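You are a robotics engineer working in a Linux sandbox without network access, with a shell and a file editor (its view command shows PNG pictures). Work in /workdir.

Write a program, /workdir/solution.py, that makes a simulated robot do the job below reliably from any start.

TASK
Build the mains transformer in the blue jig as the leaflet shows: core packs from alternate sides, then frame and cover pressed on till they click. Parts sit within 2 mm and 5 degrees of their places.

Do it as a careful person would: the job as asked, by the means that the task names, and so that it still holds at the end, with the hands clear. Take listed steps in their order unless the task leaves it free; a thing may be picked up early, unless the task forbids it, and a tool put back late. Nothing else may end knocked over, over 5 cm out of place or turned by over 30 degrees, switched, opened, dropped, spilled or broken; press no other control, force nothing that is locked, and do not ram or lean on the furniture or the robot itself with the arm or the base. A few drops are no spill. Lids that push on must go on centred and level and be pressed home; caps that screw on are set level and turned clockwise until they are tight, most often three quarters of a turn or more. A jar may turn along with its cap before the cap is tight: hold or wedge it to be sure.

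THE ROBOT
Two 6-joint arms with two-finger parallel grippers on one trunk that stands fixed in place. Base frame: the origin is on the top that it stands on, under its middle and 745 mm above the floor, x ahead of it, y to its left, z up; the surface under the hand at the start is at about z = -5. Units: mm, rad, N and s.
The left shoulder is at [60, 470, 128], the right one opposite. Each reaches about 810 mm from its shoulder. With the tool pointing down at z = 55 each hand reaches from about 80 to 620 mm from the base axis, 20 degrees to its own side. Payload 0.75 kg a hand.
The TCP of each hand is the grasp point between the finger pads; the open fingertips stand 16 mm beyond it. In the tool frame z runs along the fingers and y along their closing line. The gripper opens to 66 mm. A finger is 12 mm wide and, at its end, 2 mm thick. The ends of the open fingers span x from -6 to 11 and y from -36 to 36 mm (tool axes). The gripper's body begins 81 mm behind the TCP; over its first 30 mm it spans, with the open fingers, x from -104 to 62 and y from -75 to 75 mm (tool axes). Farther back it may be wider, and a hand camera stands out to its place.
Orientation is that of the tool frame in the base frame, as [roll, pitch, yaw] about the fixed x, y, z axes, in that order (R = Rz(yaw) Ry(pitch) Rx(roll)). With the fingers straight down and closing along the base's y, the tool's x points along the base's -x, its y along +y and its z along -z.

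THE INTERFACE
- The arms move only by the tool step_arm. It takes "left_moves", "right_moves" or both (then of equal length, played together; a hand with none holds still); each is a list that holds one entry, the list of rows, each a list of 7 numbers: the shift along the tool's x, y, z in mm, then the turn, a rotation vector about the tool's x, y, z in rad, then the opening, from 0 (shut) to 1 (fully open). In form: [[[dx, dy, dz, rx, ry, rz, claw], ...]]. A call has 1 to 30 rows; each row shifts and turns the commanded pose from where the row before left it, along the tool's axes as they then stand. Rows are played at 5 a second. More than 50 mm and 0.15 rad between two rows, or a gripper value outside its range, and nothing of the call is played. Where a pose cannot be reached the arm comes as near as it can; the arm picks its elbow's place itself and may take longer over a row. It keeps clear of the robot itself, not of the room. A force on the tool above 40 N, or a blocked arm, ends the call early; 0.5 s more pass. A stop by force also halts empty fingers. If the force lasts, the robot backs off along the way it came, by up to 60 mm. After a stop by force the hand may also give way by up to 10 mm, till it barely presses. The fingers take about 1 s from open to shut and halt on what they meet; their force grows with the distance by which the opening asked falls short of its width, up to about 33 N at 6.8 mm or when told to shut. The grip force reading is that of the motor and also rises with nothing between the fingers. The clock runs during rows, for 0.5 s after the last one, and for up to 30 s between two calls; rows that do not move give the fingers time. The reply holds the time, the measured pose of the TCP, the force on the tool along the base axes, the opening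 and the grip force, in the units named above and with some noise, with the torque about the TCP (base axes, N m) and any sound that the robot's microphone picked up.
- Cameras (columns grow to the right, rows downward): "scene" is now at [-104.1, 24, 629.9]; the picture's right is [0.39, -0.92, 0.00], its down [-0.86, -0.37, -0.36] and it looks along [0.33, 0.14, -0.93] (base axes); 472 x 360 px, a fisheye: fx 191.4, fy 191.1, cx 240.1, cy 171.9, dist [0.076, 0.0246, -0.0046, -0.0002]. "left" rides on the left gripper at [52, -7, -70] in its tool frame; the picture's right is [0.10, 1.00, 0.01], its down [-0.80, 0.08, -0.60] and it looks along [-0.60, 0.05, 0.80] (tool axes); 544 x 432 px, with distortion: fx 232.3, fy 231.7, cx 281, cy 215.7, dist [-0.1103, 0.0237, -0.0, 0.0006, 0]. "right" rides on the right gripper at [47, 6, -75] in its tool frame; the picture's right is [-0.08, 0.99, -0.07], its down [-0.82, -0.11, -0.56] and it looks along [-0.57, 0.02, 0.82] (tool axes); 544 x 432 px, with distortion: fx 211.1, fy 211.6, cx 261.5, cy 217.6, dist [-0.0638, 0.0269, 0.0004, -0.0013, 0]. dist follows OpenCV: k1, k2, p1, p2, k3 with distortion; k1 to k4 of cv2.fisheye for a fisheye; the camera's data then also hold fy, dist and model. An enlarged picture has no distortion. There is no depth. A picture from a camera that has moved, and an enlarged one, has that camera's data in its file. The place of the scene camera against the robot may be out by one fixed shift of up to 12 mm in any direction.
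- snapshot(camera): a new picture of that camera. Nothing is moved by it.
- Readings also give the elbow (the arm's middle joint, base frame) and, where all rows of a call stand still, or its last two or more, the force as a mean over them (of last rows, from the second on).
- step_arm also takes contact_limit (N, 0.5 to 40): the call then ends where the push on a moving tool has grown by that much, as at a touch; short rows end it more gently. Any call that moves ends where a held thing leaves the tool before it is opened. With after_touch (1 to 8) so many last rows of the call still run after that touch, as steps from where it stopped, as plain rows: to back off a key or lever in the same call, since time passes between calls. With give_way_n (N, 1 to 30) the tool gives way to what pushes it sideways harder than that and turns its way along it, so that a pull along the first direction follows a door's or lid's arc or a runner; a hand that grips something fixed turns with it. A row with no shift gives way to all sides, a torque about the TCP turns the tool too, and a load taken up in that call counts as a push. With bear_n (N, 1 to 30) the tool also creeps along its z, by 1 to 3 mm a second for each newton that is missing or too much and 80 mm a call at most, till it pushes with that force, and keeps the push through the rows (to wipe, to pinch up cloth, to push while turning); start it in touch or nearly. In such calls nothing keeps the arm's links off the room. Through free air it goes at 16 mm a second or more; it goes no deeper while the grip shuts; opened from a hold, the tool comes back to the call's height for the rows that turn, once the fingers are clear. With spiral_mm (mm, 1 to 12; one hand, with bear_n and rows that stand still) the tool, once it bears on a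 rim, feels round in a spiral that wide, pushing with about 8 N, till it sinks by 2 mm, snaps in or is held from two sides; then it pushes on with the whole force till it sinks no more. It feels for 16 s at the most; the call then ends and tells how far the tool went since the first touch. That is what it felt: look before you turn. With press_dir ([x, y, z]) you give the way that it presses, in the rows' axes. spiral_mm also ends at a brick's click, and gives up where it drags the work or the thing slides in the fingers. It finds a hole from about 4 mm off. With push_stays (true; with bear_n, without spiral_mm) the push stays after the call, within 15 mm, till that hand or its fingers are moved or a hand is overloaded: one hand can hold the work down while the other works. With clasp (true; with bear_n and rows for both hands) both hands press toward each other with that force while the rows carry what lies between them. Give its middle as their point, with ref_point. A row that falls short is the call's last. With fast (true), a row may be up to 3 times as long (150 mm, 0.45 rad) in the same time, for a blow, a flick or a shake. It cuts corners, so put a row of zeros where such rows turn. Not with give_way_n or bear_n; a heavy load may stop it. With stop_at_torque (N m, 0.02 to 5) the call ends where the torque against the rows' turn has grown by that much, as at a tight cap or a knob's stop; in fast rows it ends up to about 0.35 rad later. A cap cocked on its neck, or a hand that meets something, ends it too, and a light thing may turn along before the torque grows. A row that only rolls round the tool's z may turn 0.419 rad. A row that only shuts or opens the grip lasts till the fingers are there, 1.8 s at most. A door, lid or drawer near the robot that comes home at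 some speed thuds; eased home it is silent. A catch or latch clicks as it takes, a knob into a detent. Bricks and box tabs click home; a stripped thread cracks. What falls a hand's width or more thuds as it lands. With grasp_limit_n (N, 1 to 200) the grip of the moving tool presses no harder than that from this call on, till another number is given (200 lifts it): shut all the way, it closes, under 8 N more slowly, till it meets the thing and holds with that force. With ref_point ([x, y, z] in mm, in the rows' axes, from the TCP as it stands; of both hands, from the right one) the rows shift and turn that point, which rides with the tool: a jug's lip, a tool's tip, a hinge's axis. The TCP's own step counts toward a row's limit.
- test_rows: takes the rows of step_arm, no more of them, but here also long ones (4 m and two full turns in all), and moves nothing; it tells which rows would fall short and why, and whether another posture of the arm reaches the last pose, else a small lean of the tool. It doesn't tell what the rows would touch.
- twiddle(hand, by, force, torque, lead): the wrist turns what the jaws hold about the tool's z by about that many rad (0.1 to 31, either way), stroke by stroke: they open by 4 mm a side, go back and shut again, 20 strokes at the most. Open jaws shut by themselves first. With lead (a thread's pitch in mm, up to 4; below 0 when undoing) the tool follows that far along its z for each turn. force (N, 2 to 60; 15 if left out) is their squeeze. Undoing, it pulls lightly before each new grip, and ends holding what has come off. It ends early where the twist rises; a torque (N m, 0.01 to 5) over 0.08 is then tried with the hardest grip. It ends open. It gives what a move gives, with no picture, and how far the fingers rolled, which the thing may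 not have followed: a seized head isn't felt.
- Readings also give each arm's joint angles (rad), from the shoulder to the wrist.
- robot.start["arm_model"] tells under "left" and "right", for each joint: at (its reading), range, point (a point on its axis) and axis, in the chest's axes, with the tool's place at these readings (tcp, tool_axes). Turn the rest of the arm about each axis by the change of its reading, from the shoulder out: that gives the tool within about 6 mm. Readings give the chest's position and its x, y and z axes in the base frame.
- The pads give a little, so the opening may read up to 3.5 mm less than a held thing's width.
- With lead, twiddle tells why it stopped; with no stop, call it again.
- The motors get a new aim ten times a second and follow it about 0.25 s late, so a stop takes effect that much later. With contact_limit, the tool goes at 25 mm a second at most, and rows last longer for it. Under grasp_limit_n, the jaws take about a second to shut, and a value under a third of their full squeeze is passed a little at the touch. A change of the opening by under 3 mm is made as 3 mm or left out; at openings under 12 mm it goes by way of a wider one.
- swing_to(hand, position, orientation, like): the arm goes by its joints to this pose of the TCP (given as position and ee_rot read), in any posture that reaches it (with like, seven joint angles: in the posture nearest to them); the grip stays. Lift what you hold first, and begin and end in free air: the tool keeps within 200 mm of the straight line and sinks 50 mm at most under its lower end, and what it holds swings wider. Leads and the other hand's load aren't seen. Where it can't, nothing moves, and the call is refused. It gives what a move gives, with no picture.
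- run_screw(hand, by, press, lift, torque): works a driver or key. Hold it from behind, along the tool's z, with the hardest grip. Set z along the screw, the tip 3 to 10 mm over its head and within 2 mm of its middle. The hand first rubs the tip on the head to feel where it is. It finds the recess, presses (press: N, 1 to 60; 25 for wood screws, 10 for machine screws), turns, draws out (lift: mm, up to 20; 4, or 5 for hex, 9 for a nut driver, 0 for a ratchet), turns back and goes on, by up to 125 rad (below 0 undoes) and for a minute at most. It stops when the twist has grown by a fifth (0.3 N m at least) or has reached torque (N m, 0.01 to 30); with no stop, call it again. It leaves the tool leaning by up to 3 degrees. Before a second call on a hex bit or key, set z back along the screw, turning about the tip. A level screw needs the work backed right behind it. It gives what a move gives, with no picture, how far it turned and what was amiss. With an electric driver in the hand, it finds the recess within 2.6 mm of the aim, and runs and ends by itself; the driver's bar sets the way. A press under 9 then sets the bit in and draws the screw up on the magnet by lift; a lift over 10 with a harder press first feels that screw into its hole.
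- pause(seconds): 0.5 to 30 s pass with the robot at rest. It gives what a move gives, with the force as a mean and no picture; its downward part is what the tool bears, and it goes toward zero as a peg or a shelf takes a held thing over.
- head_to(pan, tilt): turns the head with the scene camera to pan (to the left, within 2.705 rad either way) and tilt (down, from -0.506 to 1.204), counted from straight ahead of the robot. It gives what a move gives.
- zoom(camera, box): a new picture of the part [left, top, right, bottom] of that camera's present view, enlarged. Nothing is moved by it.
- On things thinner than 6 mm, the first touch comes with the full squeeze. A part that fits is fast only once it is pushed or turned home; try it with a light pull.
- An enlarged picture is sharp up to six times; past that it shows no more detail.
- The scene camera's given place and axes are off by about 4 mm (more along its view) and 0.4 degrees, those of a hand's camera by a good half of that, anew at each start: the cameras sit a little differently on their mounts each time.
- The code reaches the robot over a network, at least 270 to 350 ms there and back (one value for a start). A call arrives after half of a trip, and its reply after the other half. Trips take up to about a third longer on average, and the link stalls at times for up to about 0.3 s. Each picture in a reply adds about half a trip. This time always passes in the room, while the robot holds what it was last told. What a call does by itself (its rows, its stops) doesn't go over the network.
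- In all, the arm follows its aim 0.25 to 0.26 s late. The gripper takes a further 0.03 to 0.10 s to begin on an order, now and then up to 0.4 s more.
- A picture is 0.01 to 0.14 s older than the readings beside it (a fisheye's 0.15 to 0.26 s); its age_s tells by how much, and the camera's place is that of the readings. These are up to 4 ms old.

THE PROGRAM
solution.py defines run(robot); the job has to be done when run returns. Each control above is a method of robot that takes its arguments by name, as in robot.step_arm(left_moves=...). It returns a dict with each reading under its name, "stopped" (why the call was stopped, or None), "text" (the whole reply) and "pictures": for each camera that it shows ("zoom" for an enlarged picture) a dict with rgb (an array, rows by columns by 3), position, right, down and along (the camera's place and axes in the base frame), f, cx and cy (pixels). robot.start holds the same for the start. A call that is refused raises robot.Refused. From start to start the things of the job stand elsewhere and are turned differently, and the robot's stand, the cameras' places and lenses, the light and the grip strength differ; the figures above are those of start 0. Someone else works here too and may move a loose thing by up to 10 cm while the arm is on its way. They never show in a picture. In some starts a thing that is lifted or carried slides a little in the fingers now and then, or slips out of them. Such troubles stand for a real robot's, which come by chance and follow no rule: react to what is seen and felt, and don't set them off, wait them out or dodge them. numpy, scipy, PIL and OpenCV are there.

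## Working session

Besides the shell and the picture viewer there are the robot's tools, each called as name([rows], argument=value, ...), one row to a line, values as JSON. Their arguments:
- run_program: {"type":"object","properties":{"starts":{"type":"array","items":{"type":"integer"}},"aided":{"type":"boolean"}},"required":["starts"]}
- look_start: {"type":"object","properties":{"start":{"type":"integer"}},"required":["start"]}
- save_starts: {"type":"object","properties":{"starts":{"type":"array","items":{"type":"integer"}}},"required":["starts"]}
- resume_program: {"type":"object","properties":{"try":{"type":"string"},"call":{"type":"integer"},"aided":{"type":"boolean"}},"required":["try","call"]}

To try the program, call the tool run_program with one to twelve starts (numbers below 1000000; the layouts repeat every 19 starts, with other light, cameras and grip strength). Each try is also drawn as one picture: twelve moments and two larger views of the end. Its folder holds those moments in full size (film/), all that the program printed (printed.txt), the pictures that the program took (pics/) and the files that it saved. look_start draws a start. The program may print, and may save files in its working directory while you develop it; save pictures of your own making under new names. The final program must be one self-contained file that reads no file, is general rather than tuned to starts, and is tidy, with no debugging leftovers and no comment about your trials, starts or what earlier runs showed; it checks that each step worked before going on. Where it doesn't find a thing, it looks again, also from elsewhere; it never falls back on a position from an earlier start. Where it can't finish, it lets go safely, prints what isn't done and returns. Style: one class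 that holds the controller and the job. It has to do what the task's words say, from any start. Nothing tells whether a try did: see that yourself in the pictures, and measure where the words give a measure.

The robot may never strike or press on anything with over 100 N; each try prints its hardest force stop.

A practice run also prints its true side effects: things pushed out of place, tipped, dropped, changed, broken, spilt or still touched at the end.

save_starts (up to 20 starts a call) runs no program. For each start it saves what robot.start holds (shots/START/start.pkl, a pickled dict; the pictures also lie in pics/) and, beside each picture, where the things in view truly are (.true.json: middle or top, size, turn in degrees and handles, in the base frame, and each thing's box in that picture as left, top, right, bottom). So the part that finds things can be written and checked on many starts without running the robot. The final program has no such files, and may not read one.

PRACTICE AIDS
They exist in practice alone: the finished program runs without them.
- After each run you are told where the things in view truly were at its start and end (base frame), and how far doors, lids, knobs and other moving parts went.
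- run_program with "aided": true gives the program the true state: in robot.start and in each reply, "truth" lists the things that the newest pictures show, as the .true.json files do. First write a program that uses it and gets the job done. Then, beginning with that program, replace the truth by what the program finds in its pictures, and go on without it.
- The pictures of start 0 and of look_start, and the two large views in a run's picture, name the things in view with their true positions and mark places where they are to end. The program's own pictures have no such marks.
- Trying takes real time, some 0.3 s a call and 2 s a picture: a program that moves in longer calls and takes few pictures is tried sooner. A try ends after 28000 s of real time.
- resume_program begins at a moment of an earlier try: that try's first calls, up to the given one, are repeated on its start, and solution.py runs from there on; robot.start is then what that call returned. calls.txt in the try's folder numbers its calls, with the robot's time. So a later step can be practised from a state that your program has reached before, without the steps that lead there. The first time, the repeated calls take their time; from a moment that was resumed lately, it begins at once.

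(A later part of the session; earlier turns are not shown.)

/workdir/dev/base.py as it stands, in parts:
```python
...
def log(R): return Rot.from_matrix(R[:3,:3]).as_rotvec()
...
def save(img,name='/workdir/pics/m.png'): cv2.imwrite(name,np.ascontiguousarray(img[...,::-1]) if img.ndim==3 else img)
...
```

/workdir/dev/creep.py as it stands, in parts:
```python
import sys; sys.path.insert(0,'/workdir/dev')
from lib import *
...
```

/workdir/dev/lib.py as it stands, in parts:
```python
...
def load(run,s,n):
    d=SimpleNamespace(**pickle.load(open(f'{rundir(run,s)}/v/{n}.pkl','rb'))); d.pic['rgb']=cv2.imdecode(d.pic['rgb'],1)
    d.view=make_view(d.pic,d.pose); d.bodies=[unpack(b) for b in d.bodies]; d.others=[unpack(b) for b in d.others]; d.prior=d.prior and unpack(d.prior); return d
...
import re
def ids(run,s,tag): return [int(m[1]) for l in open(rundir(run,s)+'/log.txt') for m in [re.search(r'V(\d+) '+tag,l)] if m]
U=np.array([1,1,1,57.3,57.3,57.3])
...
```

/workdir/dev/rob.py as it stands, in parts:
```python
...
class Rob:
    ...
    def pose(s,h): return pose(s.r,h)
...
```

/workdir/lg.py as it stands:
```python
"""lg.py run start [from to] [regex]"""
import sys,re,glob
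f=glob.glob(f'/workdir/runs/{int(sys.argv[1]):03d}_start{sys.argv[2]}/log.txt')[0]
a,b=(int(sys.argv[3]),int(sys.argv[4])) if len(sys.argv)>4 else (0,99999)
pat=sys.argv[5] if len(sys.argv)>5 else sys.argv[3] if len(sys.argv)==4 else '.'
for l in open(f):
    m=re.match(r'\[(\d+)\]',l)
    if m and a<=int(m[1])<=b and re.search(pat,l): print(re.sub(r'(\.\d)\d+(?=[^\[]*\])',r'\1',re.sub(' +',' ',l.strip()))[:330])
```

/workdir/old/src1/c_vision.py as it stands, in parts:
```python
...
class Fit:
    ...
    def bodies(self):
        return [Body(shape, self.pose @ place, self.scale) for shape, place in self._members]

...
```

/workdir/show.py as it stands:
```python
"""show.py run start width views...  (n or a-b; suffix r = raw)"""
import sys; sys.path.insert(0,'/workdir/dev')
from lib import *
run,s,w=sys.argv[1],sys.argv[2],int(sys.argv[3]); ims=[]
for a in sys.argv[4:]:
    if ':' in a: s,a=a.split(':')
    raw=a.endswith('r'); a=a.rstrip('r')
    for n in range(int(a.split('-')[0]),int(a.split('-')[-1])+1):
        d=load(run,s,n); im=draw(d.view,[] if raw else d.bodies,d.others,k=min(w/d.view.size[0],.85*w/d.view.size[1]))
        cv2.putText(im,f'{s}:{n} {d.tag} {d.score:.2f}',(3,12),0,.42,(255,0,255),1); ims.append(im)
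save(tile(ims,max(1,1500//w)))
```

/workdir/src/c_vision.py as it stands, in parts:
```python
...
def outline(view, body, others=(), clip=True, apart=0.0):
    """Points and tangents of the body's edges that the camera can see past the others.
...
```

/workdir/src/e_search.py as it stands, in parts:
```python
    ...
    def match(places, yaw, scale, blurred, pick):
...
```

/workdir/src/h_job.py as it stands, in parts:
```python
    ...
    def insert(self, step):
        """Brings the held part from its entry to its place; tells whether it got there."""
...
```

```bash
cd /workdir && cat dev/dbg.py; cp -r src old/src6; python lg.py 36 4 555 600 | cut -c1-260
```

```text
"""debug hooks; lines that use them end with '# dbg' and are stripped from the final program"""
import numpy as np, cv2, pickle, os, time
np.set_printoptions(precision=2,suppress=True,linewidth=200)
U=np.array([1,1,1,57.3,57.3,57.3]); G={}; N=dict(call=0,view=0,t0=time.time()); TRUTH=[]
def fmt(a):
    if isinstance(a,(float,np.floating)): return f'{a:.3f}'
    return str(a)
def say(*a):
    with open('log.txt','a') as f: f.write(f'[{N["call"]}] '+' '.join(fmt(x) for x in a)+'\n')
class Wrap:
    def __init__(s,r):
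        s._r=r; s.start=r.start; s.Refused=r.Refused
        if r.start.get('time',9)>1: s.start=dict(pickle.load(open('/workdir/shots/0/start.pkl','rb')),time=9)
    def __getattr__(s,k):
        f=getattr(s._r,k)
        def g(**kw):
            N['call']+=1; r=f(**kw)
            ex=[l for l in r['text'].split('\n') if not l.startswith(('time','left_','right_','chest','head','left joints','right joints','stops so far'))]
            if ex and k not in('zoom','snapshot'): say('TXT',k,ex)
            if r.get('truth'): TRUTH[:]=r['truth'] if not isinstance(r['truth'],dict) else r['truth']['things']
            return r
        return g
def wrap(robot,g): G.update(g); return Wrap(robot)
def pack(b): return (b.shape.name if b.shape.name!='fingers' else ('fingers',2*(b.shape.high[1]-1.4-.405*70)),b.pose,b.scale)
def view(tag,v,bodies,others,score,off=None,prior=None,doubt=None,white=None):
    N['view']+=1; os.makedirs('v',exist_ok=True)
    say('V%d'%N['view'],tag,score,'' if off is None else off*[1,1,1,57.3,57.3,57.3])
    pic=dict(v.picture); pic['rgb']=cv2.imencode('.jpg',pic['rgb'],[cv2.IMWRITE_JPEG_QUALITY,96,cv2.IMWRITE_JPEG_SAMPLING_FACTOR,cv2.IMWRITE_JPEG_SAMPLING_FACTOR_444])[1]
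    pickle.dump(dict(tag=tag,pic=pic,pose=v.pose,bodies=[pack(b) for b in bodies],others=[pack(b) for b in others],score=score,prior=prior and pack(prior),doubt=doubt,white=white,truth=list(TRUTH),call=N['call']),open('v/%d.pkl'%N['view'],'wb'))
def move(b,tag,q,q0,force=None):
    tag+="F" if force is not None and np.any(force) else ""
    e=G['gap'](b.true_links(q)[6],b.tool())
    with open('moves.txt','a') as f: f.write(f'{N["call"]} {tag} {b.arm.hand} {b.held.shape.name[:3].strip().replace(" ","") if b.held else "-"} '+' '.join(f'{x:.4f}' for x in np.r_[q,q0,b.joints(),b.arm.bias,e,b.reading[b.arm.hand+'_force']])+'\n')
def truth(name,near):
    T=[t for t in TRUTH if name in t['name'] and np.linalg.norm(np.array(t['centre'][:2])-near[:2])<60]
    say('TRUE',' | '.join(f"{t['name'][:2]} {t['centre'][0]:.0f},{t['centre'][1]:.0f},{t['centre'][2]:.0f} y{t['yaw']:.0f} t{t['tilt']}" for t in T))
def _enc(x):
    if isinstance(x,G['Body']): return ('BODY',)+pack(x)
    if isinstance(x,list): return [_enc(y) for y in x]
    return x
def _dec(x):
    if isinstance(x,tuple) and len(x)==4 and isinstance(x[0],str) and x[0]=='BODY':
        S={s.name:s for s in [G[k] for k in 'JIG COIL E_PACK I_PACK FRAME COVER LEAFLET STAND'.split()]+[G['POLE'].shape]+G['RESTS']}
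        return G['Body'](S[x[1]],x[2],x[3])
    if isinstance(x,list): return [_dec(y) for y in x]
    return x
def checkpoint(b,tag=''):
    d={k:_enc(v) for k,v in b.__dict__.items() if k not in('robot','view')}
    d['reading']={k:v for k,v in d['reading'].items() if k!='pictures'}
    os.makedirs('ck',exist_ok=True); pickle.dump(d,open('ck/%d.pkl'%N['call'],'wb')); say('CHECKPOINT',tag,'robot time',b.reading['time'],'real',time.time()-N['t0'])
def restore(b):
    if b.robot.start['time']<1: return False
    p=open('/workdir/resume.txt').read().strip()
    b.__dict__.update({k:_dec(v) if k!='arms' else v for k,v in pickle.load(open(p,'rb')).items()}); N['call']=int(os.path.basename(p)[:-4]); return True
[555] settle 1 [-1.0 -0.5 -1.3 0.0 0.2 0.1] None
[557] V153 match E pack 0.932 [-0.0 0. 0.2 0.2 0. -0.1]
[559] V154 match jig 0.938 [-0.0 0.0 0.1 0.0 0.0 -0.0]
[567] settle 7 [ 0.2 -0.0 0.5 -0.1 -0.1 -0.1] None
[570] settle 3 [ 0.3 0.1 0.0 -0.1 -0.1 -0.0] (0, 0, -0.1)
[570] slide 0.000 [-27.5 -0.3 0.2 -0.1 0.1 0.0] [-0.4, 4.0, -1.8]
[571] slide 0.000 [-22.6 1.6 1.2 0.1 0.6 0.0] [-1.2, 14.7, 2.0]
[572] slide 0.000 [-18.0 2.1 4.5 0.2 0.4 -0.0] [-1.0, 17.0, 6.1]
[573] slide 0.000 [-10.1 2.5 8.7 0.4 -0.5 0.2 ] [-0.2, 15.0, 7.8]
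[574] slide 0.000 [-2.3 3.1 6.7 0.4 -0.6 0.3] [0.6, 13.9, 5.6]
[575] slide 0.200 [ 0.1 3.4 7.3 0.2 -0.4 0.2] [-0.3, 10.8, 5.9]
[581] settle 5 [-3. 1.6 -7.3 0.4 0.1 -0.2] (0, 0, -0.3)
[583] V155 match E pack 0.892 [ 0.0 -0.2 0.7 -2.9 0.4 0.1]
[585] V156 match jig 0.613 [ 0.0 0.0 0.1 -0.1 0.1 -0.0]
[585] seen [ 1.2 3.2 8.0 0.2 -3.4 0.4]
[585] slide 0.000 [ 1.2 3.2 8.0 0.2 -3.4 0.4] [0.3, 3.1, 3.3]
[591] settle 5 [-1.7 1.8 -8.3 0.7 -0.0 0.0] (0, 0, -0.3)
[593] V157 match E pack 0.876 [ 0.2 0.2 0. -1.8 0.3 0.0]
[595] V158 match jig 0.636 [ 0.3 0.4 0.2 -0.1 0.1 -0.0]
[595] seen [ 0.7 1.9 8.2 0.1 -2.5 0.0]
[595] slide 0.000 [ 0.7 1.9 8.2 0.1 -2.5 0.0] [0.2, 6.1, 1.3]
```

```bash
cd /workdir && python lg.py 36 28 478 520 | cut -c1-260
```

```text
[483] settle 5 [ 0.6 -0.2 -1.2 -0.2 0.1 0.1 ] (0, 0, -0.3)
[485] V132 match I pack 0.991 [ 0. 0.0 -0.1 -0.7 0.1 0.0]
[487] V133 match jig 0.910 [ 0.0 -0.3 -0.2 0.1 0.2 -0. ]
[487] seen [-0.3 -0.6 1.2 0.0 -0.4 -0.0]
[487] slide 0.000 [-0.3 -0.6 1.2 0.0 -0.4 -0.0] [0.0, 2.8, -1.1]
[488] settle 1 [-0.1 -0.0 -0.6 0.5 0.1 -0.0] (0, 0, -0.3)
[490] V134 match I pack -0.001 [-0. -0.0 -1.0 0.1 -0.0 0.1 ]
[490] V135 match I pack 0.570 [-0.1 -3.5 8.7 7.1 -0.3 -0.0]
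[492] V136 match jig 0.938 [ 0.0 -0.2 -0.0 0.2 0.1 0.0]
[492] seen [3.2 0.1 9.3 0.2 6.7 0.0]
[492] slide 0.000 [3.2 0.1 9.3 0.2 6.7 0.0] [1.6, 2.9, 0.3]
[498] settle 5 [-0.3 -1.0 -8.3 -1.0 -0.0 0.1] (0, 0, -0.3)
[500] V137 match I pack 0.538 [ 0.0 0.2 -0.1 0.1 -0.0 0.2]
[500] V138 match I pack 0.611 [ 0. 1.2 -0.3 7.6 -0.4 0.1]
[500] MISHAP the I pack has shifted in the fingers
[500] CHECKPOINT mishap robot time 1017.000 real 951.385
[502] CHECKPOINT I pack robot time 1022.700 real 956.692
[502] berth 14.028 [ 5. -175. 4.2] [0. 0. 1.]
[504] lower 0.000 [ 2.2 0.5 32.2 0.5 -0. -0.6] [-0.1, 2.7, 2.3]
[505] lower 0.000 [ 0.0 -1.1 26.3 0.0 0.3 -0.6] [0.2, 0.6, 3.3]
[506] lower 0.000 [ 0.0 -1.0 20.4 -0.1 0.2 -0.3] [1.3, 1.8, 3.5]
[507] lower 0.250 [ 0.6 -1.4 19.0 0.0 -0.2 -0.4] [0.7, -4.4, 18.5]
[508] lower 0.575 [ 0.5 -0.6 19.0 0.1 -0.1 0.1] [0.8, -1.0, 2.4]
[512] CHECKPOINT I pack robot time 1050.000 real 981.563
[512] plan 2.114 right [ 5.8 -174.9 0.5] [ 1. -0. -0.] 10 None
[516] V139 match I pack 0.853 [-1.0 0.4 -1.3 -0.0 -0.0 -0.4]
[516] V140 match I pack 0.849 [-0.0 -0.2 0.4 -0.0 0.0 -0.0]
[516] V141 match I pack 0.603 [-0.3 -0.6 0.6 0.1 -0.1 -0.0]
[520] V142 match I pack 0.873 [-0.0 -0.7 0.9 -0.2 0.3 0.2]
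[520] settle 0 [ 0.0 -0.1 -0.9 0.0 0.1 0.2] None
```

```bash
cd /workdir && python show.py 36 28 500 132 134r 135 4:153 154 155
```

```text
(no output)
```

View /workdir/pics/m.png

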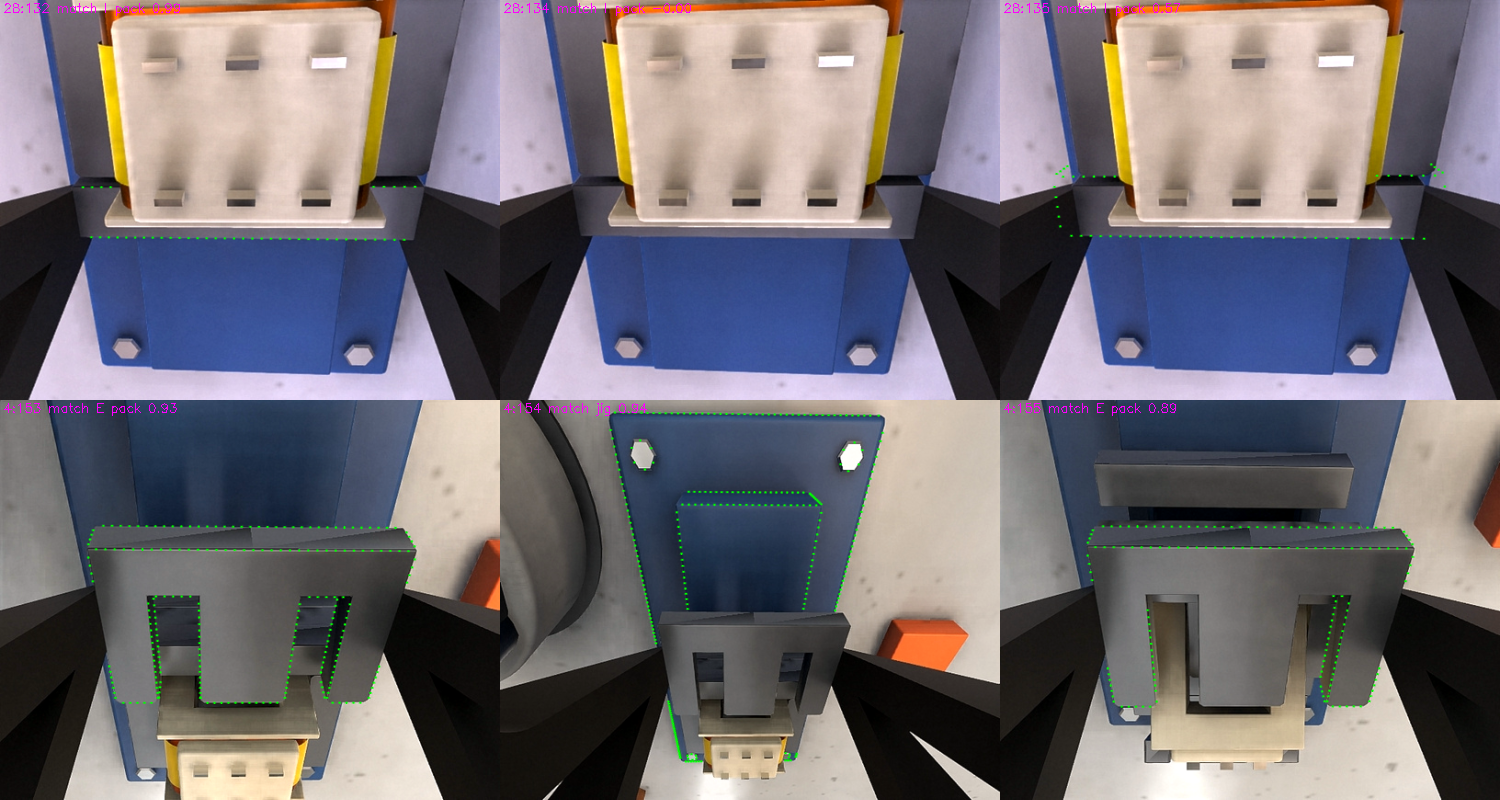

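```bash
cd /workdir && cat > dev/held3.py <<'EOF'
import sys; sys.path.insert(0,'/workdir/dev')
from lib import *
for run in (31,33,36):
  for d in sorted(glob.glob(f'/workdir/runs/{run:03d}_start*')):
    s=d.split('start')[1]
    L=[(int(m[1]),int(m[2]),m[3],float(m[4]),m[5]) for l in open(d+'/log.txt') for m in [re.match(r'\[(\d+)\] V(\d+) match (\w+ ?[a-z]*) (-?[\d.]+) (.*)',l)] if m]
    for i,(call,n,name,sup,off) in enumerate(L):
        if name.strip()=='jig' or sup>0.8 or (i and L[i-1][0]==call) or i+1==len(L) or L[i+1][0]!=call: continue
        p=pickle.load(open(f'{d}/v/{n}.pkl','rb'))
        if p['doubt'][2,2]<8.9 or p['doubt'][0,0]>1: continue
        v=load(run,s,n); a=len(outline(v.view,v.prior,v.others)[0]); b=len(outline(v.view,v.prior,v.others[:1])[0])
        print(run,s,n,name,a,b,'tight %.2f wide %.2f'%(sup,L[i+1][3]),re.sub(' +',' ',off),re.sub(' +',' ',L[i+1][4]))
EOF
python dev/held3.py
```

```text
33 29 137 E pack 123 239 tight 0.79 wide 0.81 [ 0.03 0.21 0.52 0.24 -0.45 0.03] [ 0.3 0.44 0.84 0.46 -1.18 0.14]
33 30 31 coil 244 244 tight 0.77 wide 0.78 [ 0.28 0.03 -0.23 -0.08 -0.15 0.32] [ 0.31 0.02 -0.22 -0.1 -0.17 0.33]
33 30 34 coil 243 243 tight 0.77 wide 0.76 [-0.07 0.03 0.18 0.01 -0.02 -0.03] [-0.08 0.02 0.17 -0. -0.02 -0.03]
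33 30 37 coil 233 245 tight 0.73 wide 0.76 [ 0.54 -0.04 0.11 0.12 -0.66 -0.04] [-0.58 -0.06 0.07 0.12 0.71 -0.09]
33 34 35 coil 240 240 tight 0.79 wide 0.81 [ 0.39 -0.11 0.22 0.05 -0.09 -0.01] [ 0.46 -0.11 0.17 0.05 -0.28 -0.02]
33 34 38 coil 231 239 tight 0.76 wide 0.77 [ 0.27 -0. 0.14 0.01 -0.35 -0.03] [ 0.54 0.02 0.08 0.03 -0.78 -0.09]
33 34 73 E pack 240 240 tight 0.79 wide 0.83 [ 0.39 -0.59 0.03 0.26 0.07 -0. ] [ 0.39 -0.63 -0.02 0.17 0.07 -0.02]
33 36 77 E pack 239 239 tight 0.79 wide 0.79 [ 0.5 -0.17 0.04 0.07 -0.11 0.06] [ 0.51 -0.18 0.03 -0.01 -0.06 0.05]
36 28 43 E pack 256 256 tight 0.78 wide 0.78 [ 0.5 -0.06 -0.2 0. 0.18 -0.1 ] [ 0.5 -0.06 -0.21 -0.01 0.19 -0.11]
36 28 134 I pack 44 112 tight -0.00 wide 0.57 [-0. -0.02 -1.03 0.12 -0.03 0.1 ] [-0.18 -3.59 8.77 7.18 -0.32 -0.04]
36 28 137 I pack 62 119 tight 0.54 wide 0.61 [ 0.03 0.21 -0.19 0.18 -0.06 0.21] [ 0. 1.24 -0.38 7.6 -0.48 0.17]
36 30 31 coil 240 240 tight 0.66 wide 0.77 [ 0.2 0.02 -2.84 -0.16 1.89 0.42] [ 0.99 -0.03 -0.15 -0.18 -0.2 0.27]
36 30 34 coil 230 230 tight 0.77 wide 0.79 [-0.43 -0.1 0.63 0.42 -0.11 -0.15] [-0.46 -0.12 0.63 0.4 -0.06 -0.13]
36 30 37 coil 244 250 tight 0.77 wide 0.79 [ 0.12 -0.06 -0.2 -0.34 0.05 -0. ] [ 0.14 -0.07 -0.17 -0.35 0.04 0.06]
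36 30 40 coil 239 239 tight 0.76 wide 0.77 [-0.27 0.16 -0.27 -0.21 -0.02 0.21] [-0.29 0.16 -0.28 -0.21 0. 0.21]
36 30 43 coil 239 239 tight 0.76 wide 0.77 [ 0.17 0. 0.22 0.1 0.02 -0.06] [ 0.19 -0.02 0.23 0.07 -0.01 -0.03]
36 30 46 coil 226 240 tight 0.78 wide 0.79 [-0.14 -0.04 0.03 0.06 0.33 0.03] [ 0.23 -0.01 0.04 0.09 -0.12 0.07]
36 34 117 E pack 212 212 tight 0.79 wide 0.81 [ 0.4 0.3 0.13 -1.53 0.2 -0.03] [ 0.4 0.32 0.11 -1.44 0.19 -0.04]
36 4 45 E pack 235 235 tight 0.79 wide 0.79 [ 0.46 -0.28 -0.26 0.09 -0.01 -0.09] [ 0.48 -0.28 -0.29 0.1 0.06 -0.07]
36 4 182 E pack 197 197 tight 0.71 wide 0.71 [-0.25 0.11 -0.15 -0.48 0.3 -0.16] [-0.25 0.11 -0.15 -0.54 0.31 -0.16]
36 4 187 E pack 253 253 tight 0.73 wide 0.70 [ 0.5 -0.13 -0.54 0.21 0.01 0.12] [ 0.54 -0.07 -0.67 0.41 0.12 0.2 ]
36 4 207 E pack 150 253 tight 0.64 wide 0.66 [-0.38 -0.23 0.12 -0.31 0.1 -0.12] [ 0.03 1.04 -0.62 -8.54 1.21 -0.39]
```

```bash
cd /workdir && for a in "33 26" "33 31" "36 30" "36 36"; do echo == $a; n=$(python lg.py $a 'coil would not' | head -1 | sed 's/\[\([0-9]*\)\].*/\1/'); python lg.py $a $((n-32)) $n 'lower|settle|seen|MISHAP' | cut -c1-120; done
```

```text
== 33 26
[105] settle 3 [-0.0 -1.0 0.7 -0.1 0.1 0.0] None
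[117] settle 7 [ 0.1 -0.9 0.1 0.1 0.1 0.0] None
[117] lower 0.000 [ 0.7 0.6 10.5 -0.2 0.0 -0.0] [0.4, -3.3, -2.1]
[118] lower 0.250 [-2.2 -1.1 10.3 -0.5 0.7 -0.0] [-0.9, 3.7, 0.6]
[119] lower 0.575 [ 0.3 0.0 9.9 -0.3 0.0 0.1] [-0.6, -4.4, -1.8]
[120] lower 0.997 [ 1.3 -1.0 9.8 -0.5 -0.0 -0. ] [0.8, 1.6, -1.8]
[121] lower 1.547 [ 0.6 0.5 8.8 -0.2 0.0 0.0] [1.0, -2.0, -1.2]
[122] lower 2.261 [ 1.0 0.1 8.8 -0.2 0.0 0.0] [0.2, 1.3, -1.1]
[127] seen [ 0.9 -0.0 7.6 -0.3 0.1 -0.1]
[127] MISHAP the coil would not go home
== 33 31
[87] settle 1 [-0.4 -0.0 -0.6 -0.3 -0.1 0.1] None
[97] settle 0 [-0.6 -0.9 1.2 -0.0 0.0 0.0] None
[109] settle 7 [-0.0 0.7 1.8 0.6 -0.2 -0.0] None
[109] lower 0.000 [-0.7 -0.2 9.9 0.0 0.6 0.0] [0.5, -8.7, -1.2]
[110] lower 0.250 [-0.5 -0.6 8.1 -0.1 0.4 0.1] [-0.4, 4.1, 0.9]
[111] lower 0.575 [ 0.5 -0.1 6.7 -0.0 0. 0.1 ] [0.1, -0.9, -1.6]
[112] lower 0.997 [ 0.6 -0.2 6.4 -0.1 -0.0 -0.1] [-0.8, -1.1, -1.5]
[113] lower 1.547 [ 1.0 -0.7 6.3 -0.0 -0.0 -0.0] [-0.7, 0.4, -3.2]
[114] lower 2.261 [ 1.0 0.5 5.3 0.1 -0.0 -0.0] [-0.5, 1.5, -2.3]
[119] seen [ 0.1 0.0 4.1 0.0 0.1 -0.0]
[119] MISHAP the coil would not go home
== 36 30
[98] settle 0 [-0.5 -0.9 0.1 -0.2 0.1 -0.1] None
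[110] settle 7 [-0.1 0.1 0.6 -0.1 0.2 0.0] None
[110] lower 0.000 [-0.1 -0.1 10.0 -0.2 -0.2 -0.0] [1.4, -7.9, -0.3]
[111] lower 0.250 [-0.3 0.6 7.6 0.2 0.1 0.0] [2.9, -17.0, 0.1]
[112] lower 0.000 [ 0.3 -0.1 5.9 0.1 0.3 0.0] [1.1, -4.5, -2.2]
[113] lower 0.250 [-0.7 -0.5 5.3 -0.1 0.4 0.1] [0.1, 4.2, 0.6]
[114] lower 0.000 [0.2 0.5 2.7 0.2 0.1 0.0] [0.3, 0.0, -3.0]
[115] lower 0.250 [ 0.2 -0.3 0.8 0.0 0.0 0.0] [1.0, -4.5, 3.6]
[116] lower 0.575 [-0.4 -0.3 4.2 -0. 0.1 -0.0] [-0.3, 0.5, -1.9]
[117] lower 0.997 [-0.4 0.6 5.8 0.3 0.1 0.0] [1.0, -5.8, 0.3]
[118] lower 1.547 [ 0.5 0.6 5.0 0.2 -0.0 0.0] [0.7, -5.2, -0.5]
[119] lower 2.261 [-0.1 -0.3 4.0 0.2 -0.0 0.0] [2.6, -10.9, 0.2]
[124] seen [0.4 0.4 2.8 0.5 0.1 0.0]
[124] MISHAP the coil would not go home
== 36 36
[104] settle 3 [-0.5 0.4 1.5 0.2 0.1 0.0] None
[114] settle 6 [-0.2 0.2 0.0 -0.1 0.1 -0.0] None
[114] lower 0.000 [-0.0 -0.3 11.6 -0.0 -0.1 0.0] [-1.2, 0.0, -2.8]
[115] lower 0.250 [ 0.5 -0.0 8.7 0.0 -0.2 0.0] [0.0, 0.5, 2.3]
[116] lower 0.575 [ 1.1 0.1 8.5 0.0 -0.3 0.0] [-0.7, 3.1, -0.9]
[117] lower 0.997 [ 0.9 -0.2 8.5 -0.0 -0.3 0.0] [0.7, 2.5, -1.6]
[118] lower 1.547 [-0.2 -0.4 7.7 -0.0 0.0 -0.1 ] [-0.8, -0.9, -0.1]
[119] lower 2.261 [-0.3 0.2 6.9 0.0 0.2 -0.1] [-0.2, 2.2, -0.6]
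[124] seen [-0.3 -0.4 6.2 -0.0 0.2 0.1]
[124] MISHAP the coil would not go home
```

```bash
cd /workdir && python lg.py 36 30 808 850 | cut -c1-160; python - <<'EOF'
import sys; sys.path.insert(0,'/workdir/dev')
from lib import *
for n in ids(36,30,'match cover')[:5]:
    d=load(36,30,n); print(n,d.prior.pose[:3,3],d.bodies[0].pose[:3,3],np.sqrt(np.diag(d.doubt)),d.prior.scale)
EOF
```

```text
[809] V207 match jig 0.920 [ 0.1 0.2 0.1 -0.0 -0.2 0.0]
[810] V208 match coil 0.936 [ 0.2 0.2 0.0 -0.0 0.1 -0.0]
[810] RESULT 0 coil [-0.5 -0.2 0.3 0.2 -0.0 0.1]
[811] V209 match frame 0.859 [-0.0 0.6 0.2 0.2 0.1 -0.1]
[811] RESULT 9 frame [-0.1 0.3 -0.6 0.1 0.2 0.1]
[811] TRUE ma 149,-83,43 y-96 t0 | e- 150,-78,51 y-96 t0 | st 151,-65,28 y-96 t0 | e- 148,-87,28 y84 t0 | st 147,-99,36 y84 t0 | e- 148,-86,44 y84 t0 | st 151,-
[811] CHECKPOINT cover robot time 1699.600 real 1504.355
[811] plan 0.363 right [176.3 88.9 -4.8 ] [-0. -1. -0.] 38 None
[816] V210 match cover 0.703 [ 1.0 3.6 -6.1 -0.3 -0.6 0.0]
[816] CHECKPOINT cover robot time 1713.500 real 1512.225
[816] plan 2.136 right [177.2 92.6 -10.8] [-0. 1. -0.] 38 None
[820] V211 match cover 0.985 [-2.2 2.4 6.7 0.1 0.1 -0.3]
[824] V212 match cover 0.982 [ 0.1 0.3 0.2 -0.0 -0.0 -0.0]
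[827] settle 3 [ 0.0 0.3 -0.1 -0.0 0.0 0.0] None
[836] settle 7 [ 0.4 -1.4 -3.3 0. -0.1 -0.0] None
[836] closed 42.000 27.790 0.000 [ 0.4 -1.4 -3.3]
[836] MISHAP the fingers did not close on the cover
[836] CHECKPOINT mishap robot time 1757.600 real 1536.710
[837] CHECKPOINT cover robot time 1761.100 real 1538.528
[837] plan 0.365 right [175.2 95.2 -4.2] [-0.9 0. -0.2 ] 35 None
[841] V213 match cover 0.989 [-0.2 0.5 0.0 0.0 -0.0 0.0]
[845] V214 match cover 0.988 [ 0.0 0.1 0.2 0.2 -0.1 -0.0]
[845] settle 0 [ 0.8 -0.4 -0.4 -0.0 -0.0 -0.0] None
[847] settle 1 [ 0.1 -0.3 -0.2 0.1 0.1 0.0] None
[848] closed 30.700 31.581 31.700 [-0.2 -1.5 -0.4]
210 [176.32  88.96  -4.8 ] [177.34  92.59 -10.98] [8.81 8.62 7.49 0.01 0.01 0.05 0.  ] 0.9484884040546474
211 [177.21  92.61 -10.82] [174.94  95.09  -4.11] [8.8  8.62 7.48 0.01 0.01 0.05 0.  ] 0.9485109993505908
212 [175.11  95.02  -4.37] [175.28  95.32  -4.08] [0.64 0.64 0.89 0.01 0.01 0.01 0.  ] 0.9484784142977359
213 [175.23  95.21  -4.24] [175.02  95.73  -4.19] [8.8  8.62 7.48 0.01 0.01 0.05 0.  ] 0.94839100724479
214 [175.03  95.71  -4.19] [175.1   95.87  -3.99] [0.64 0.65 0.82 0.01 0.01 0.01 0.  ] 0.9483903715310424
```

```bash
cd /workdir && awk '$1>=824 && $1<=836 {printf "%s %s ", $1,$2; for(i=29;i<=31;i++) printf "%.1f ", $i; printf "| "; for(i=35;i<=37;i++) printf "%.1f ", $i; printf "| bias "; for(i=23;i<=28;i++) printf "%.1f ", $i*1000; printf "| q "; for(i=5;i<=10;i++) printf "%.2f ", $i; print ""}' runs/036_start30/moves.txt; python show.py 36 30 500 210 211 212
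```

```text
825 trim -0.2 -1.9 -1.9 | -0.1 1.1 -1.9 | bias -0.6 -0.9 -4.1 4.5 3.0 -1.9 | q 1.36 0.92 0.74 0.04 1.46 2.02 
826 trim -0.5 -1.4 0.2 | -0.2 -4.3 -1.1 | bias -0.4 -0.1 -4.1 4.4 3.6 -0.6 | q 1.36 0.93 0.73 0.05 1.47 2.02 
827 trim 0.0 -0.3 0.3 | 2.3 10.7 -0.1 | bias -0.4 2.3 -7.1 4.4 5.1 -0.2 | q 1.36 0.93 0.74 0.04 1.47 2.02 
828 glide -0.1 -0.7 -1.4 | -0.7 -3.2 1.7 | bias -0.4 2.3 -6.9 4.4 5.1 -0.4 | q 1.36 0.94 0.76 0.04 1.43 2.02 
829 trim -0.1 -0.1 -1.2 | 1.4 7.4 -0.9 | bias -0.4 2.3 -6.9 4.4 5.1 -0.4 | q 1.36 0.95 0.75 0.05 1.44 2.02 
830 trim -0.1 -0.8 2.0 | -0.6 -1.1 0.0 | bias -0.4 2.3 -7.4 4.4 5.1 -0.4 | q 1.36 0.95 0.74 0.04 1.44 2.02 
831 trim 0.5 -0.0 -1.4 | 0.8 5.7 0.1 | bias -0.4 2.3 -6.6 4.4 2.6 -0.8 | q 1.36 0.95 0.75 0.04 1.44 2.02 
832 trim 0.5 2.1 2.9 | 2.2 10.8 1.0 | bias -0.4 2.3 -7.4 4.4 3.9 -1.4 | q 1.36 0.95 0.75 0.04 1.44 2.02 
833 trim -0.1 -1.6 -2.5 | -1.2 -7.5 -1.1 | bias -0.4 2.3 -4.4 4.7 3.3 -1.3 | q 1.36 0.95 0.74 0.04 1.44 2.02 
834 trim 0.0 1.2 1.9 | 2.1 12.3 -0.3 | bias -0.4 2.3 -6.5 4.7 3.3 -1.3 | q 1.36 0.95 0.74 0.04 1.44 2.02 
835 trim -0.4 -1.1 0.2 | -2.4 -10.4 -1.9 | bias -0.4 2.3 -4.7 4.2 3.3 -1.3 | q 1.36 0.95 0.74 0.05 1.44 2.02 
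836 trim -0.4 1.2 3.1 | 1.7 5.4 0.9 | bias -0.4 2.3 -5.4 4.2 3.3 -1.3 | q 1.36 0.95 0.75 0.04 1.44 2.02 
```

View /workdir/pics/m.png

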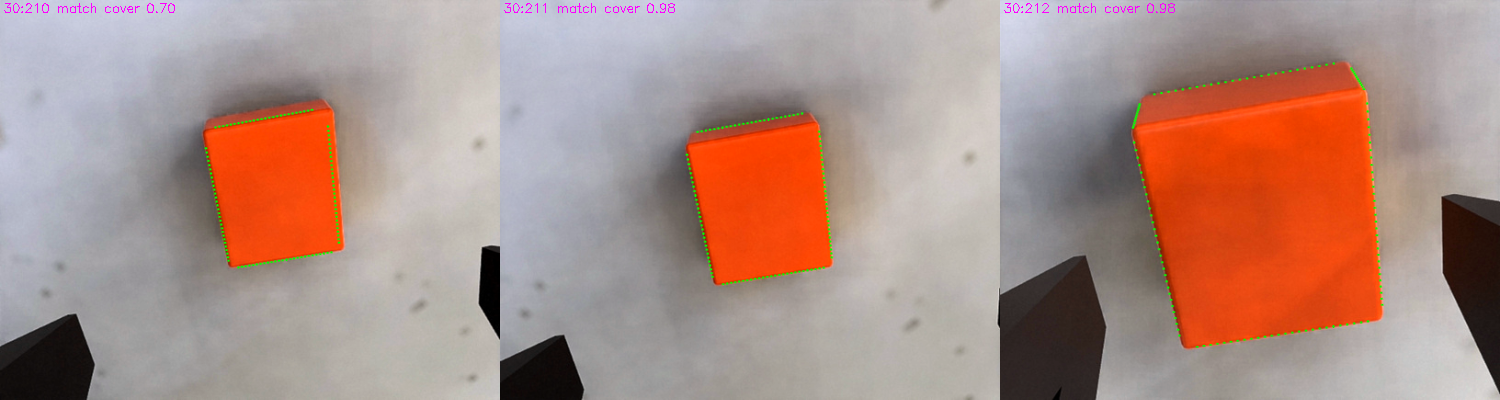

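```bash
cd /workdir && cat > dev/mv3.py <<'EOF'
import sys,numpy as np,glob
np.set_printoptions(precision=1,suppress=True,linewidth=200,formatter={'float':lambda x:'%5.1f'%x})
def rows(run,s):
    for l in open(glob.glob(f'/workdir/runs/{int(run):03d}_*start{s}')[0]+'/moves.txt'):
        w=l.split(); x=np.array(w[4:],float); yield int(w[0]),w[1],w[2],w[3],x[:6],x[6:12],x[12:18],x[18:24],x[24:30],x[30:33]
if __name__=='__main__':
  for c,t,h,held,q,q0,q1,b,e,f in rows(*sys.argv[1:3]):
    if int(sys.argv[3])<=c<=int(sys.argv[4]): print(c,t[:5].ljust(5),'step',(q-q0)*1e3,'err',(q1-q)*1e3,'mm',e[:3])
EOF
python dev/mv3.py 36 30 824 836; python dev/mv3.py 36 30 103 119;  python dev/mv3.py 33 26 108 122
```

```text
825 trim  step [  1.8   2.1   0.0  -2.0  -7.0   6.3] err [ -0.5  -2.6  11.2   0.6  -2.1  -4.4] mm [ -0.2  -1.9  -1.9]
826 trim  step [  0.0   7.8 -21.4   0.0  10.5   4.5] err [  0.7  -7.9  14.4  -0.9  -5.2  -1.3] mm [ -0.5  -1.4   0.2]
827 trim  step [  0.0   4.9  -8.3   0.0   0.0   1.7] err [  0.2  -0.1  -0.7  -0.9   2.2   0.7] mm [  0.0  -0.3   0.3]
828 glide step [ -0.4  14.1  24.4   1.2 -37.7  -1.0] err [ -0.4   6.7  -8.1   1.1   9.6   0.3] mm [ -0.1  -0.7  -1.4]
829 trim  step [  0.0   0.0  -4.4   0.0   0.0  -1.1] err [  0.7   1.1   1.8  -1.8  -2.1   0.2] mm [ -0.1  -0.1  -1.2]
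830 trim  step [  0.0   0.0  -4.4   0.0   5.2   1.1] err [ -0.1  -2.0  -2.7  -0.1   8.4   1.2] mm [ -0.1  -0.8   2.0]
831 trim  step [  0.0   0.0   6.7   0.0 -11.7  -2.0] err [  0.0   1.0   2.6  -2.6  -4.1   1.9] mm [  0.5  -0.0  -1.4]
832 trim  step [  0.0   0.0  -4.5   2.9   5.7  -1.3] err [  0.3   0.7 -11.2  -1.0   1.8  -0.1] mm [  0.5   2.1   2.9]
833 trim  step [  0.0   0.0   9.5   0.0   0.0   0.0] err [ -0.4   0.7   6.9   0.2  -0.5  -1.1] mm [ -0.1  -1.6  -2.5]
834 trim  step [  0.0   0.0  -7.7   1.2   0.0   0.0] err [ -0.3  -0.2  -5.9   1.7   1.3  -0.1] mm [  0.0   1.2   1.9]
835 trim  step [  0.0   0.0   5.7  -1.2   0.0   0.0] err [  0.5  -1.4   2.1  -0.3   4.4   0.4] mm [ -0.4  -1.1   0.2]
836 trim  step [  0.0   0.0   0.0  -0.9  -6.2   0.0] err [ -0.1  -0.4  -9.5   3.7   5.9  -0.1] mm [ -0.4   1.2   3.1]
103 trim  step [  0.0   0.0   0.0  -2.5  -3.6   0.0] err [  0.3   2.2   1.2   2.3  -0.7   0.2] mm [  0.6   0.3  -1.6]
104 trim  step [  0.0  -2.5   0.0  -2.9   0.0   0.0] err [  0.1   0.2   4.0   3.4   0.2   0.1] mm [  0.6   1.0  -1.3]
105 trim  step [  0.0  -2.2   0.0  -3.5  -3.9   0.0] err [ -0.9   3.9   2.1   2.5  -3.8  -0.9] mm [  0.0  -0.1  -2.8]
106 trim  step [  0.0  -5.0   0.0  -0.6   1.9   0.0] err [ -0.2  -1.3  12.7   0.2 -10.2   1.8] mm [ -0.2   0.6  -3.1]
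107 trim  step [  0.0  -5.6   0.0   0.0   0.0  -1.4] err [ -0.4   4.6  -0.2  -0.2   1.2  -3.1] mm [ -0.3   0.4  -2.5]
108 trim  step [  0.0  -4.4   0.0   1.4  -1.4   2.5] err [  0.4   4.5   0.4  -0.1  -2.5  -1.1] mm [  0.3  -0.2  -2.6]
109 trim  step [  0.0  -4.6   0.0  -0.9   2.2   1.6] err [ -0.7   2.4  -5.3   2.7  13.2  -3.3] mm [ -0.1   1.6   0.2]
110 trim  step [  0.0   0.0   0.0  -1.3  -8.6   2.4] err [  0.5   2.2  -0.9  -0.4  -0.5   2.1] mm [  0.2  -0.2  -1.0]
111 glide step [  2.3  -2.8  21.9  -5.6 -21.6   1.2] err [  1.0  -3.1  -3.0  -4.8   3.9   0.5] mm [ -0.4  -0.1   2.6]
112 trimF step [  0.0   1.7   0.0   2.8   0.0   0.0] err [  0.9  -6.9  15.5  -1.3 -12.8   0.9] mm [  0.2   0.5  -0.8]
113 glide step [ -1.9   9.9  -1.7   3.3  -3.6  -1.3] err [  0.6  -7.4  -0.9   0.1   0.9  -2.3] mm [  0.4  -0.4   4.4]
114 trimF step [  0.0   1.9   0.0  -1.2   2.6   2.9] err [  0.6   0.9   3.2  -3.4  -2.4   0.1] mm [ -0.4   0.2  -1.5]
115 glide step [ -1.2   5.4   2.5   4.5  -6.7  -0.7] err [  0.8  -1.8  -2.7  -0.2   4.4   0.0] mm [  0.4   0.2   1.9]
116 trimF step [  0.0   0.3   0.0  -1.5   0.0   1.4] err [ -0.1  -2.2  -7.9   0.8   6.9   0.6] mm [  0.2  -0.5   3.6]
117 trimF step [  0.0   3.2   0.0  -0.6   0.0  -1.9] err [  1.0  -1.7  -8.2  -5.0   9.0   1.2] mm [ -0.4  -0.2   3.4]
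118 trimF step [  0.0   2.2   0.0   2.9   0.0   0.0] err [ -0.5  -2.2   2.9  -0.9   0.8  -0.6] mm [ -0.5   0.6   0.4]
119 trimF step [  0.0   1.7   0.0   1.8  -3.5   0.0] err [  0.9   3.4  -6.3  -0.9   4.4   0.8] mm [  0.3  -0.3  -0.0]
110 trim  step [  0.0  -1.4   0.0   0.0  -2.6   0.0] err [  0.4   2.4   2.3   0.0  -0.7   0.5] mm [  0.2   0.6  -2.0]
111 trim  step [  0.0  -3.7   0.0  -1.2  -1.6   0.0] err [  0.1   1.8   3.8  -0.1  -4.2  -0.6] mm [  0.0   0.2  -2.0]
112 trim  step [  0.0  -3.7   0.0   0.0   0.0   0.0] err [ -0.2   2.7   2.8  -0.9  -1.3   0.0] mm [ -0.3   0.6  -2.2]
113 trim  step [  0.0  -5.0   0.0   1.3   0.0   0.0] err [  0.3   4.8   0.3  -1.9   2.7   0.4] mm [ -0.3   0.9  -2.6]
114 trim  step [  0.0  -4.5   0.0   1.2  -4.0   0.0] err [ -0.6   2.6  -0.3  -0.5  -0.2  -0.7] mm [ -0.4   0.0  -1.3]
115 trim  step [  0.0  -2.3   0.0   1.8   0.0   0.0] err [  0.3   3.1  -1.5  -1.8   4.2  -0.8] mm [ -0.2   0.6  -1.2]
116 trim  step [  0.0  -2.4   0.0   1.2  -2.2   0.0] err [ -0.4   0.3  -0.4   0.5   3.7   1.2] mm [ -0.2   0.7  -0.1]
117 trim  step [  0.0   0.0   0.0   0.0  -3.3   0.0] err [  0.0  -0.4   0.7   0.0   3.0   0.0] mm [ -0.0   0.8  -0.0]
118 glide step [  1.6  10.4  -1.4  -2.9  -6.6   1.3] err [ -1.2  -9.7   0.8   1.4  -6.8  -0.3] mm [ -0.3  -1.7   4.9]
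119 trimF step [  0.0   2.0   0.0   1.2   9.2  -2.0] err [ -0.6  -1.8   1.0   1.5   0.8  -2.3] mm [ -0.0   0.3   0.6]
120 trimF step [  0.0   2.1   0.0   0.0  -2.2   1.7] err [  1.0  -1.7  -0.3   4.2   3.3   0.5] mm [  1.3   0.5   1.0]
121 trimF step [  0.0   2.2   0.0  -6.7  -3.0   1.2] err [ -0.5  -2.4   3.9   0.7  -0.6  -1.4] mm [ -0.1   0.7   0.1]
122 trimF step [  0.0   2.1   0.0   0.0  -4.1   0.0] err [  0.3  -2.2   0.0   1.4   4.4   0.0] mm [  0.4   0.8   1.1]
```

```bash
cd /workdir && cat > dev/mv4.py <<'EOF'
import sys; sys.path.insert(0,'/workdir/dev')
from mv3 import *
D=[]
for run in (31,33,36):
  for d in sorted(glob.glob(f'/workdir/runs/{run:03d}_start*')):
    s=int(d.split('start')[1])
    for c,t,h,held,q,q0,q1,b,e,f in rows(run,s):
        if t=='trim' and np.abs(e[:3]).max()<6: D.append(np.r_[run*100+s,h=='left',q,(q-q0)*1e3,(q1-q)*1e3,e[:3]])
D=np.array(D); print(len(D)); np.save('/tmp/D.npy',D)
for lo,hi in zip((0.4,.7,.8,.9,1,1.2,1.5,1.9,2.3),(.7,.8,.9,1,1.2,1.5,1.9,2.3,3.1)):
    m=(D[:,4]>lo)&(D[:,4]<=hi); X=D[m]; fr=np.abs(X[:,8:14])>1e-6
    print(lo,hi,m.sum(),'free',np.array([X[fr[:,j],14+j].std() for j in range(6)]),'stuck',np.array([X[~fr[:,j],14+j].std() for j in range(6)]),'mm %.2f %.2f'%(np.sqrt((X[:,20:22]**2).sum(1).mean()),X[:,22].std()))
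for r in np.unique(D[:,0]):
  for h in (0,1):
    X=D[(D[:,0]==r)&(D[:,1]==h)]; fr=np.abs(X[:,8:14])>1e-6
    if len(X)>60: print(int(r),h,len(X),'q2 %.2f'%np.median(X[:,4]),'free',np.array([X[fr[:,j],14+j].std() for j in range(6)]),'stuck',np.array([X[~fr[:,j],14+j].std() for j in range(6)]),'mm %.2f %.2f'%(np.sqrt((X[:,20:22]**2).sum(1).mean()),X[:,22].std()))
EOF
python dev/mv4.py
```

```text
2410
0.4 0.7 3 free [  nan   nan   6.3   1.4   6.1   1.2] stuck [  0.6   2.1   0.0   nan   nan   nan] mm 1.44 0.85
0.7 0.8 73 free [  1.1   4.8   9.5   1.8   6.3   2.2] stuck [  0.4   1.5   6.9   1.7   6.1   0.7] mm 1.22 1.78
0.8 0.9 133 free [  2.8   4.4   9.2   2.3   5.0   2.3] stuck [  0.4   1.4   5.3   2.0   4.1   1.3] mm 1.32 1.96
0.9 1 120 free [  2.4   3.2   5.0   2.7   4.8   3.0] stuck [  0.4   1.1   4.2   1.7   4.4   1.7] mm 1.15 1.61
1 1.2 284 free [  1.7   3.6   5.7   1.9   4.5   2.5] stuck [  0.5   1.0   3.7   1.5   4.8   1.4] mm 1.05 1.76
1.2 1.5 338 free [  2.5   3.2   4.7   2.3   3.5   2.1] stuck [  0.4   0.8   1.9   1.6   3.4   1.2] mm 0.99 1.34
1.5 1.9 650 free [  2.2   4.5   5.5   2.4   3.5   2.4] stuck [  0.5   0.7   1.4   1.7   3.2   1.5] mm 1.00 1.86
1.9 2.3 573 free [  3.1   3.2   6.5   3.2   2.9   3.4] stuck [  0.7   0.7   1.0   2.3   3.1   2.4] mm 1.12 0.95
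2.3 3.1 236 free [  3.4   3.6   6.3   4.9   3.7   5.8] stuck [  1.7   1.3   0.8   2.7   2.8   4.0] mm 1.46 1.17
3100 0 67 q2 1.70 free [  3.2   3.9   7.6   2.9   3.3   3.0] stuck [  0.6   0.5   1.8   2.1   3.7   2.8] mm 1.63 1.63
3100 1 64 q2 1.30 free [  1.5   2.8   3.6   3.0   3.5   3.4] stuck [  0.5   0.6   1.5   1.5   2.1   1.0] mm 1.02 1.15
3113 0 105 q2 1.91 free [  3.7   3.8   5.9   4.0   3.2   4.2] stuck [  0.9   0.8   1.8   1.2   4.3   2.6] mm 1.54 1.30
3326 1 62 q2 1.16 free [  2.4   3.5   4.1   2.5   2.7   2.4] stuck [  0.6   1.3   2.0   1.7   2.7   1.1] mm 0.99 1.57
3329 0 62 q2 1.78 free [  1.9   2.8   5.8   2.0   5.0   2.8] stuck [  0.5   0.7   1.5   1.8   5.1   2.2] mm 0.88 1.04
3331 1 62 q2 1.58 free [  2.9   3.4   nan   2.4   3.5   2.5] stuck [  1.1   0.7   1.9   2.0   4.8   2.2] mm 0.94 1.37
3333 0 80 q2 1.91 free [  2.6   4.1   7.6   3.2   4.1   3.6] stuck [  0.6   1.2   2.2   2.0   3.6   1.3] mm 1.02 1.34
3628 0 133 q2 1.78 free [  1.5   3.2   2.7   2.3   3.5   1.9] stuck [  0.6   0.5   1.3   1.1   1.5   1.1] mm 0.94 1.58
3630 0 75 q2 1.80 free [  2.6   4.0   7.0   3.0   4.2   3.8] stuck [  0.7   1.2   3.3   1.6   2.8   3.5] mm 1.25 1.47
3636 0 66 q2 2.02 free [  2.7   2.9   5.2   2.0   2.8   2.9] stuck [  0.6   1.5   2.2   1.7   3.7   1.7] mm 1.02 1.13
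numpy/_core/_methods.py:222: RuntimeWarning: Degrees of freedom <= 0 for slice
  ret = _var(a, axis=axis, dtype=dtype, out=out, ddof=ddof,
numpy/_core/_methods.py:180: RuntimeWarning: invalid value encountered in divide
  arrmean = um.true_divide(arrmean, div, out=arrmean,
numpy/_core/_methods.py:214: RuntimeWarning: invalid value encountered in scalar divide
  ret = ret.dtype.type(ret / rcount)
```

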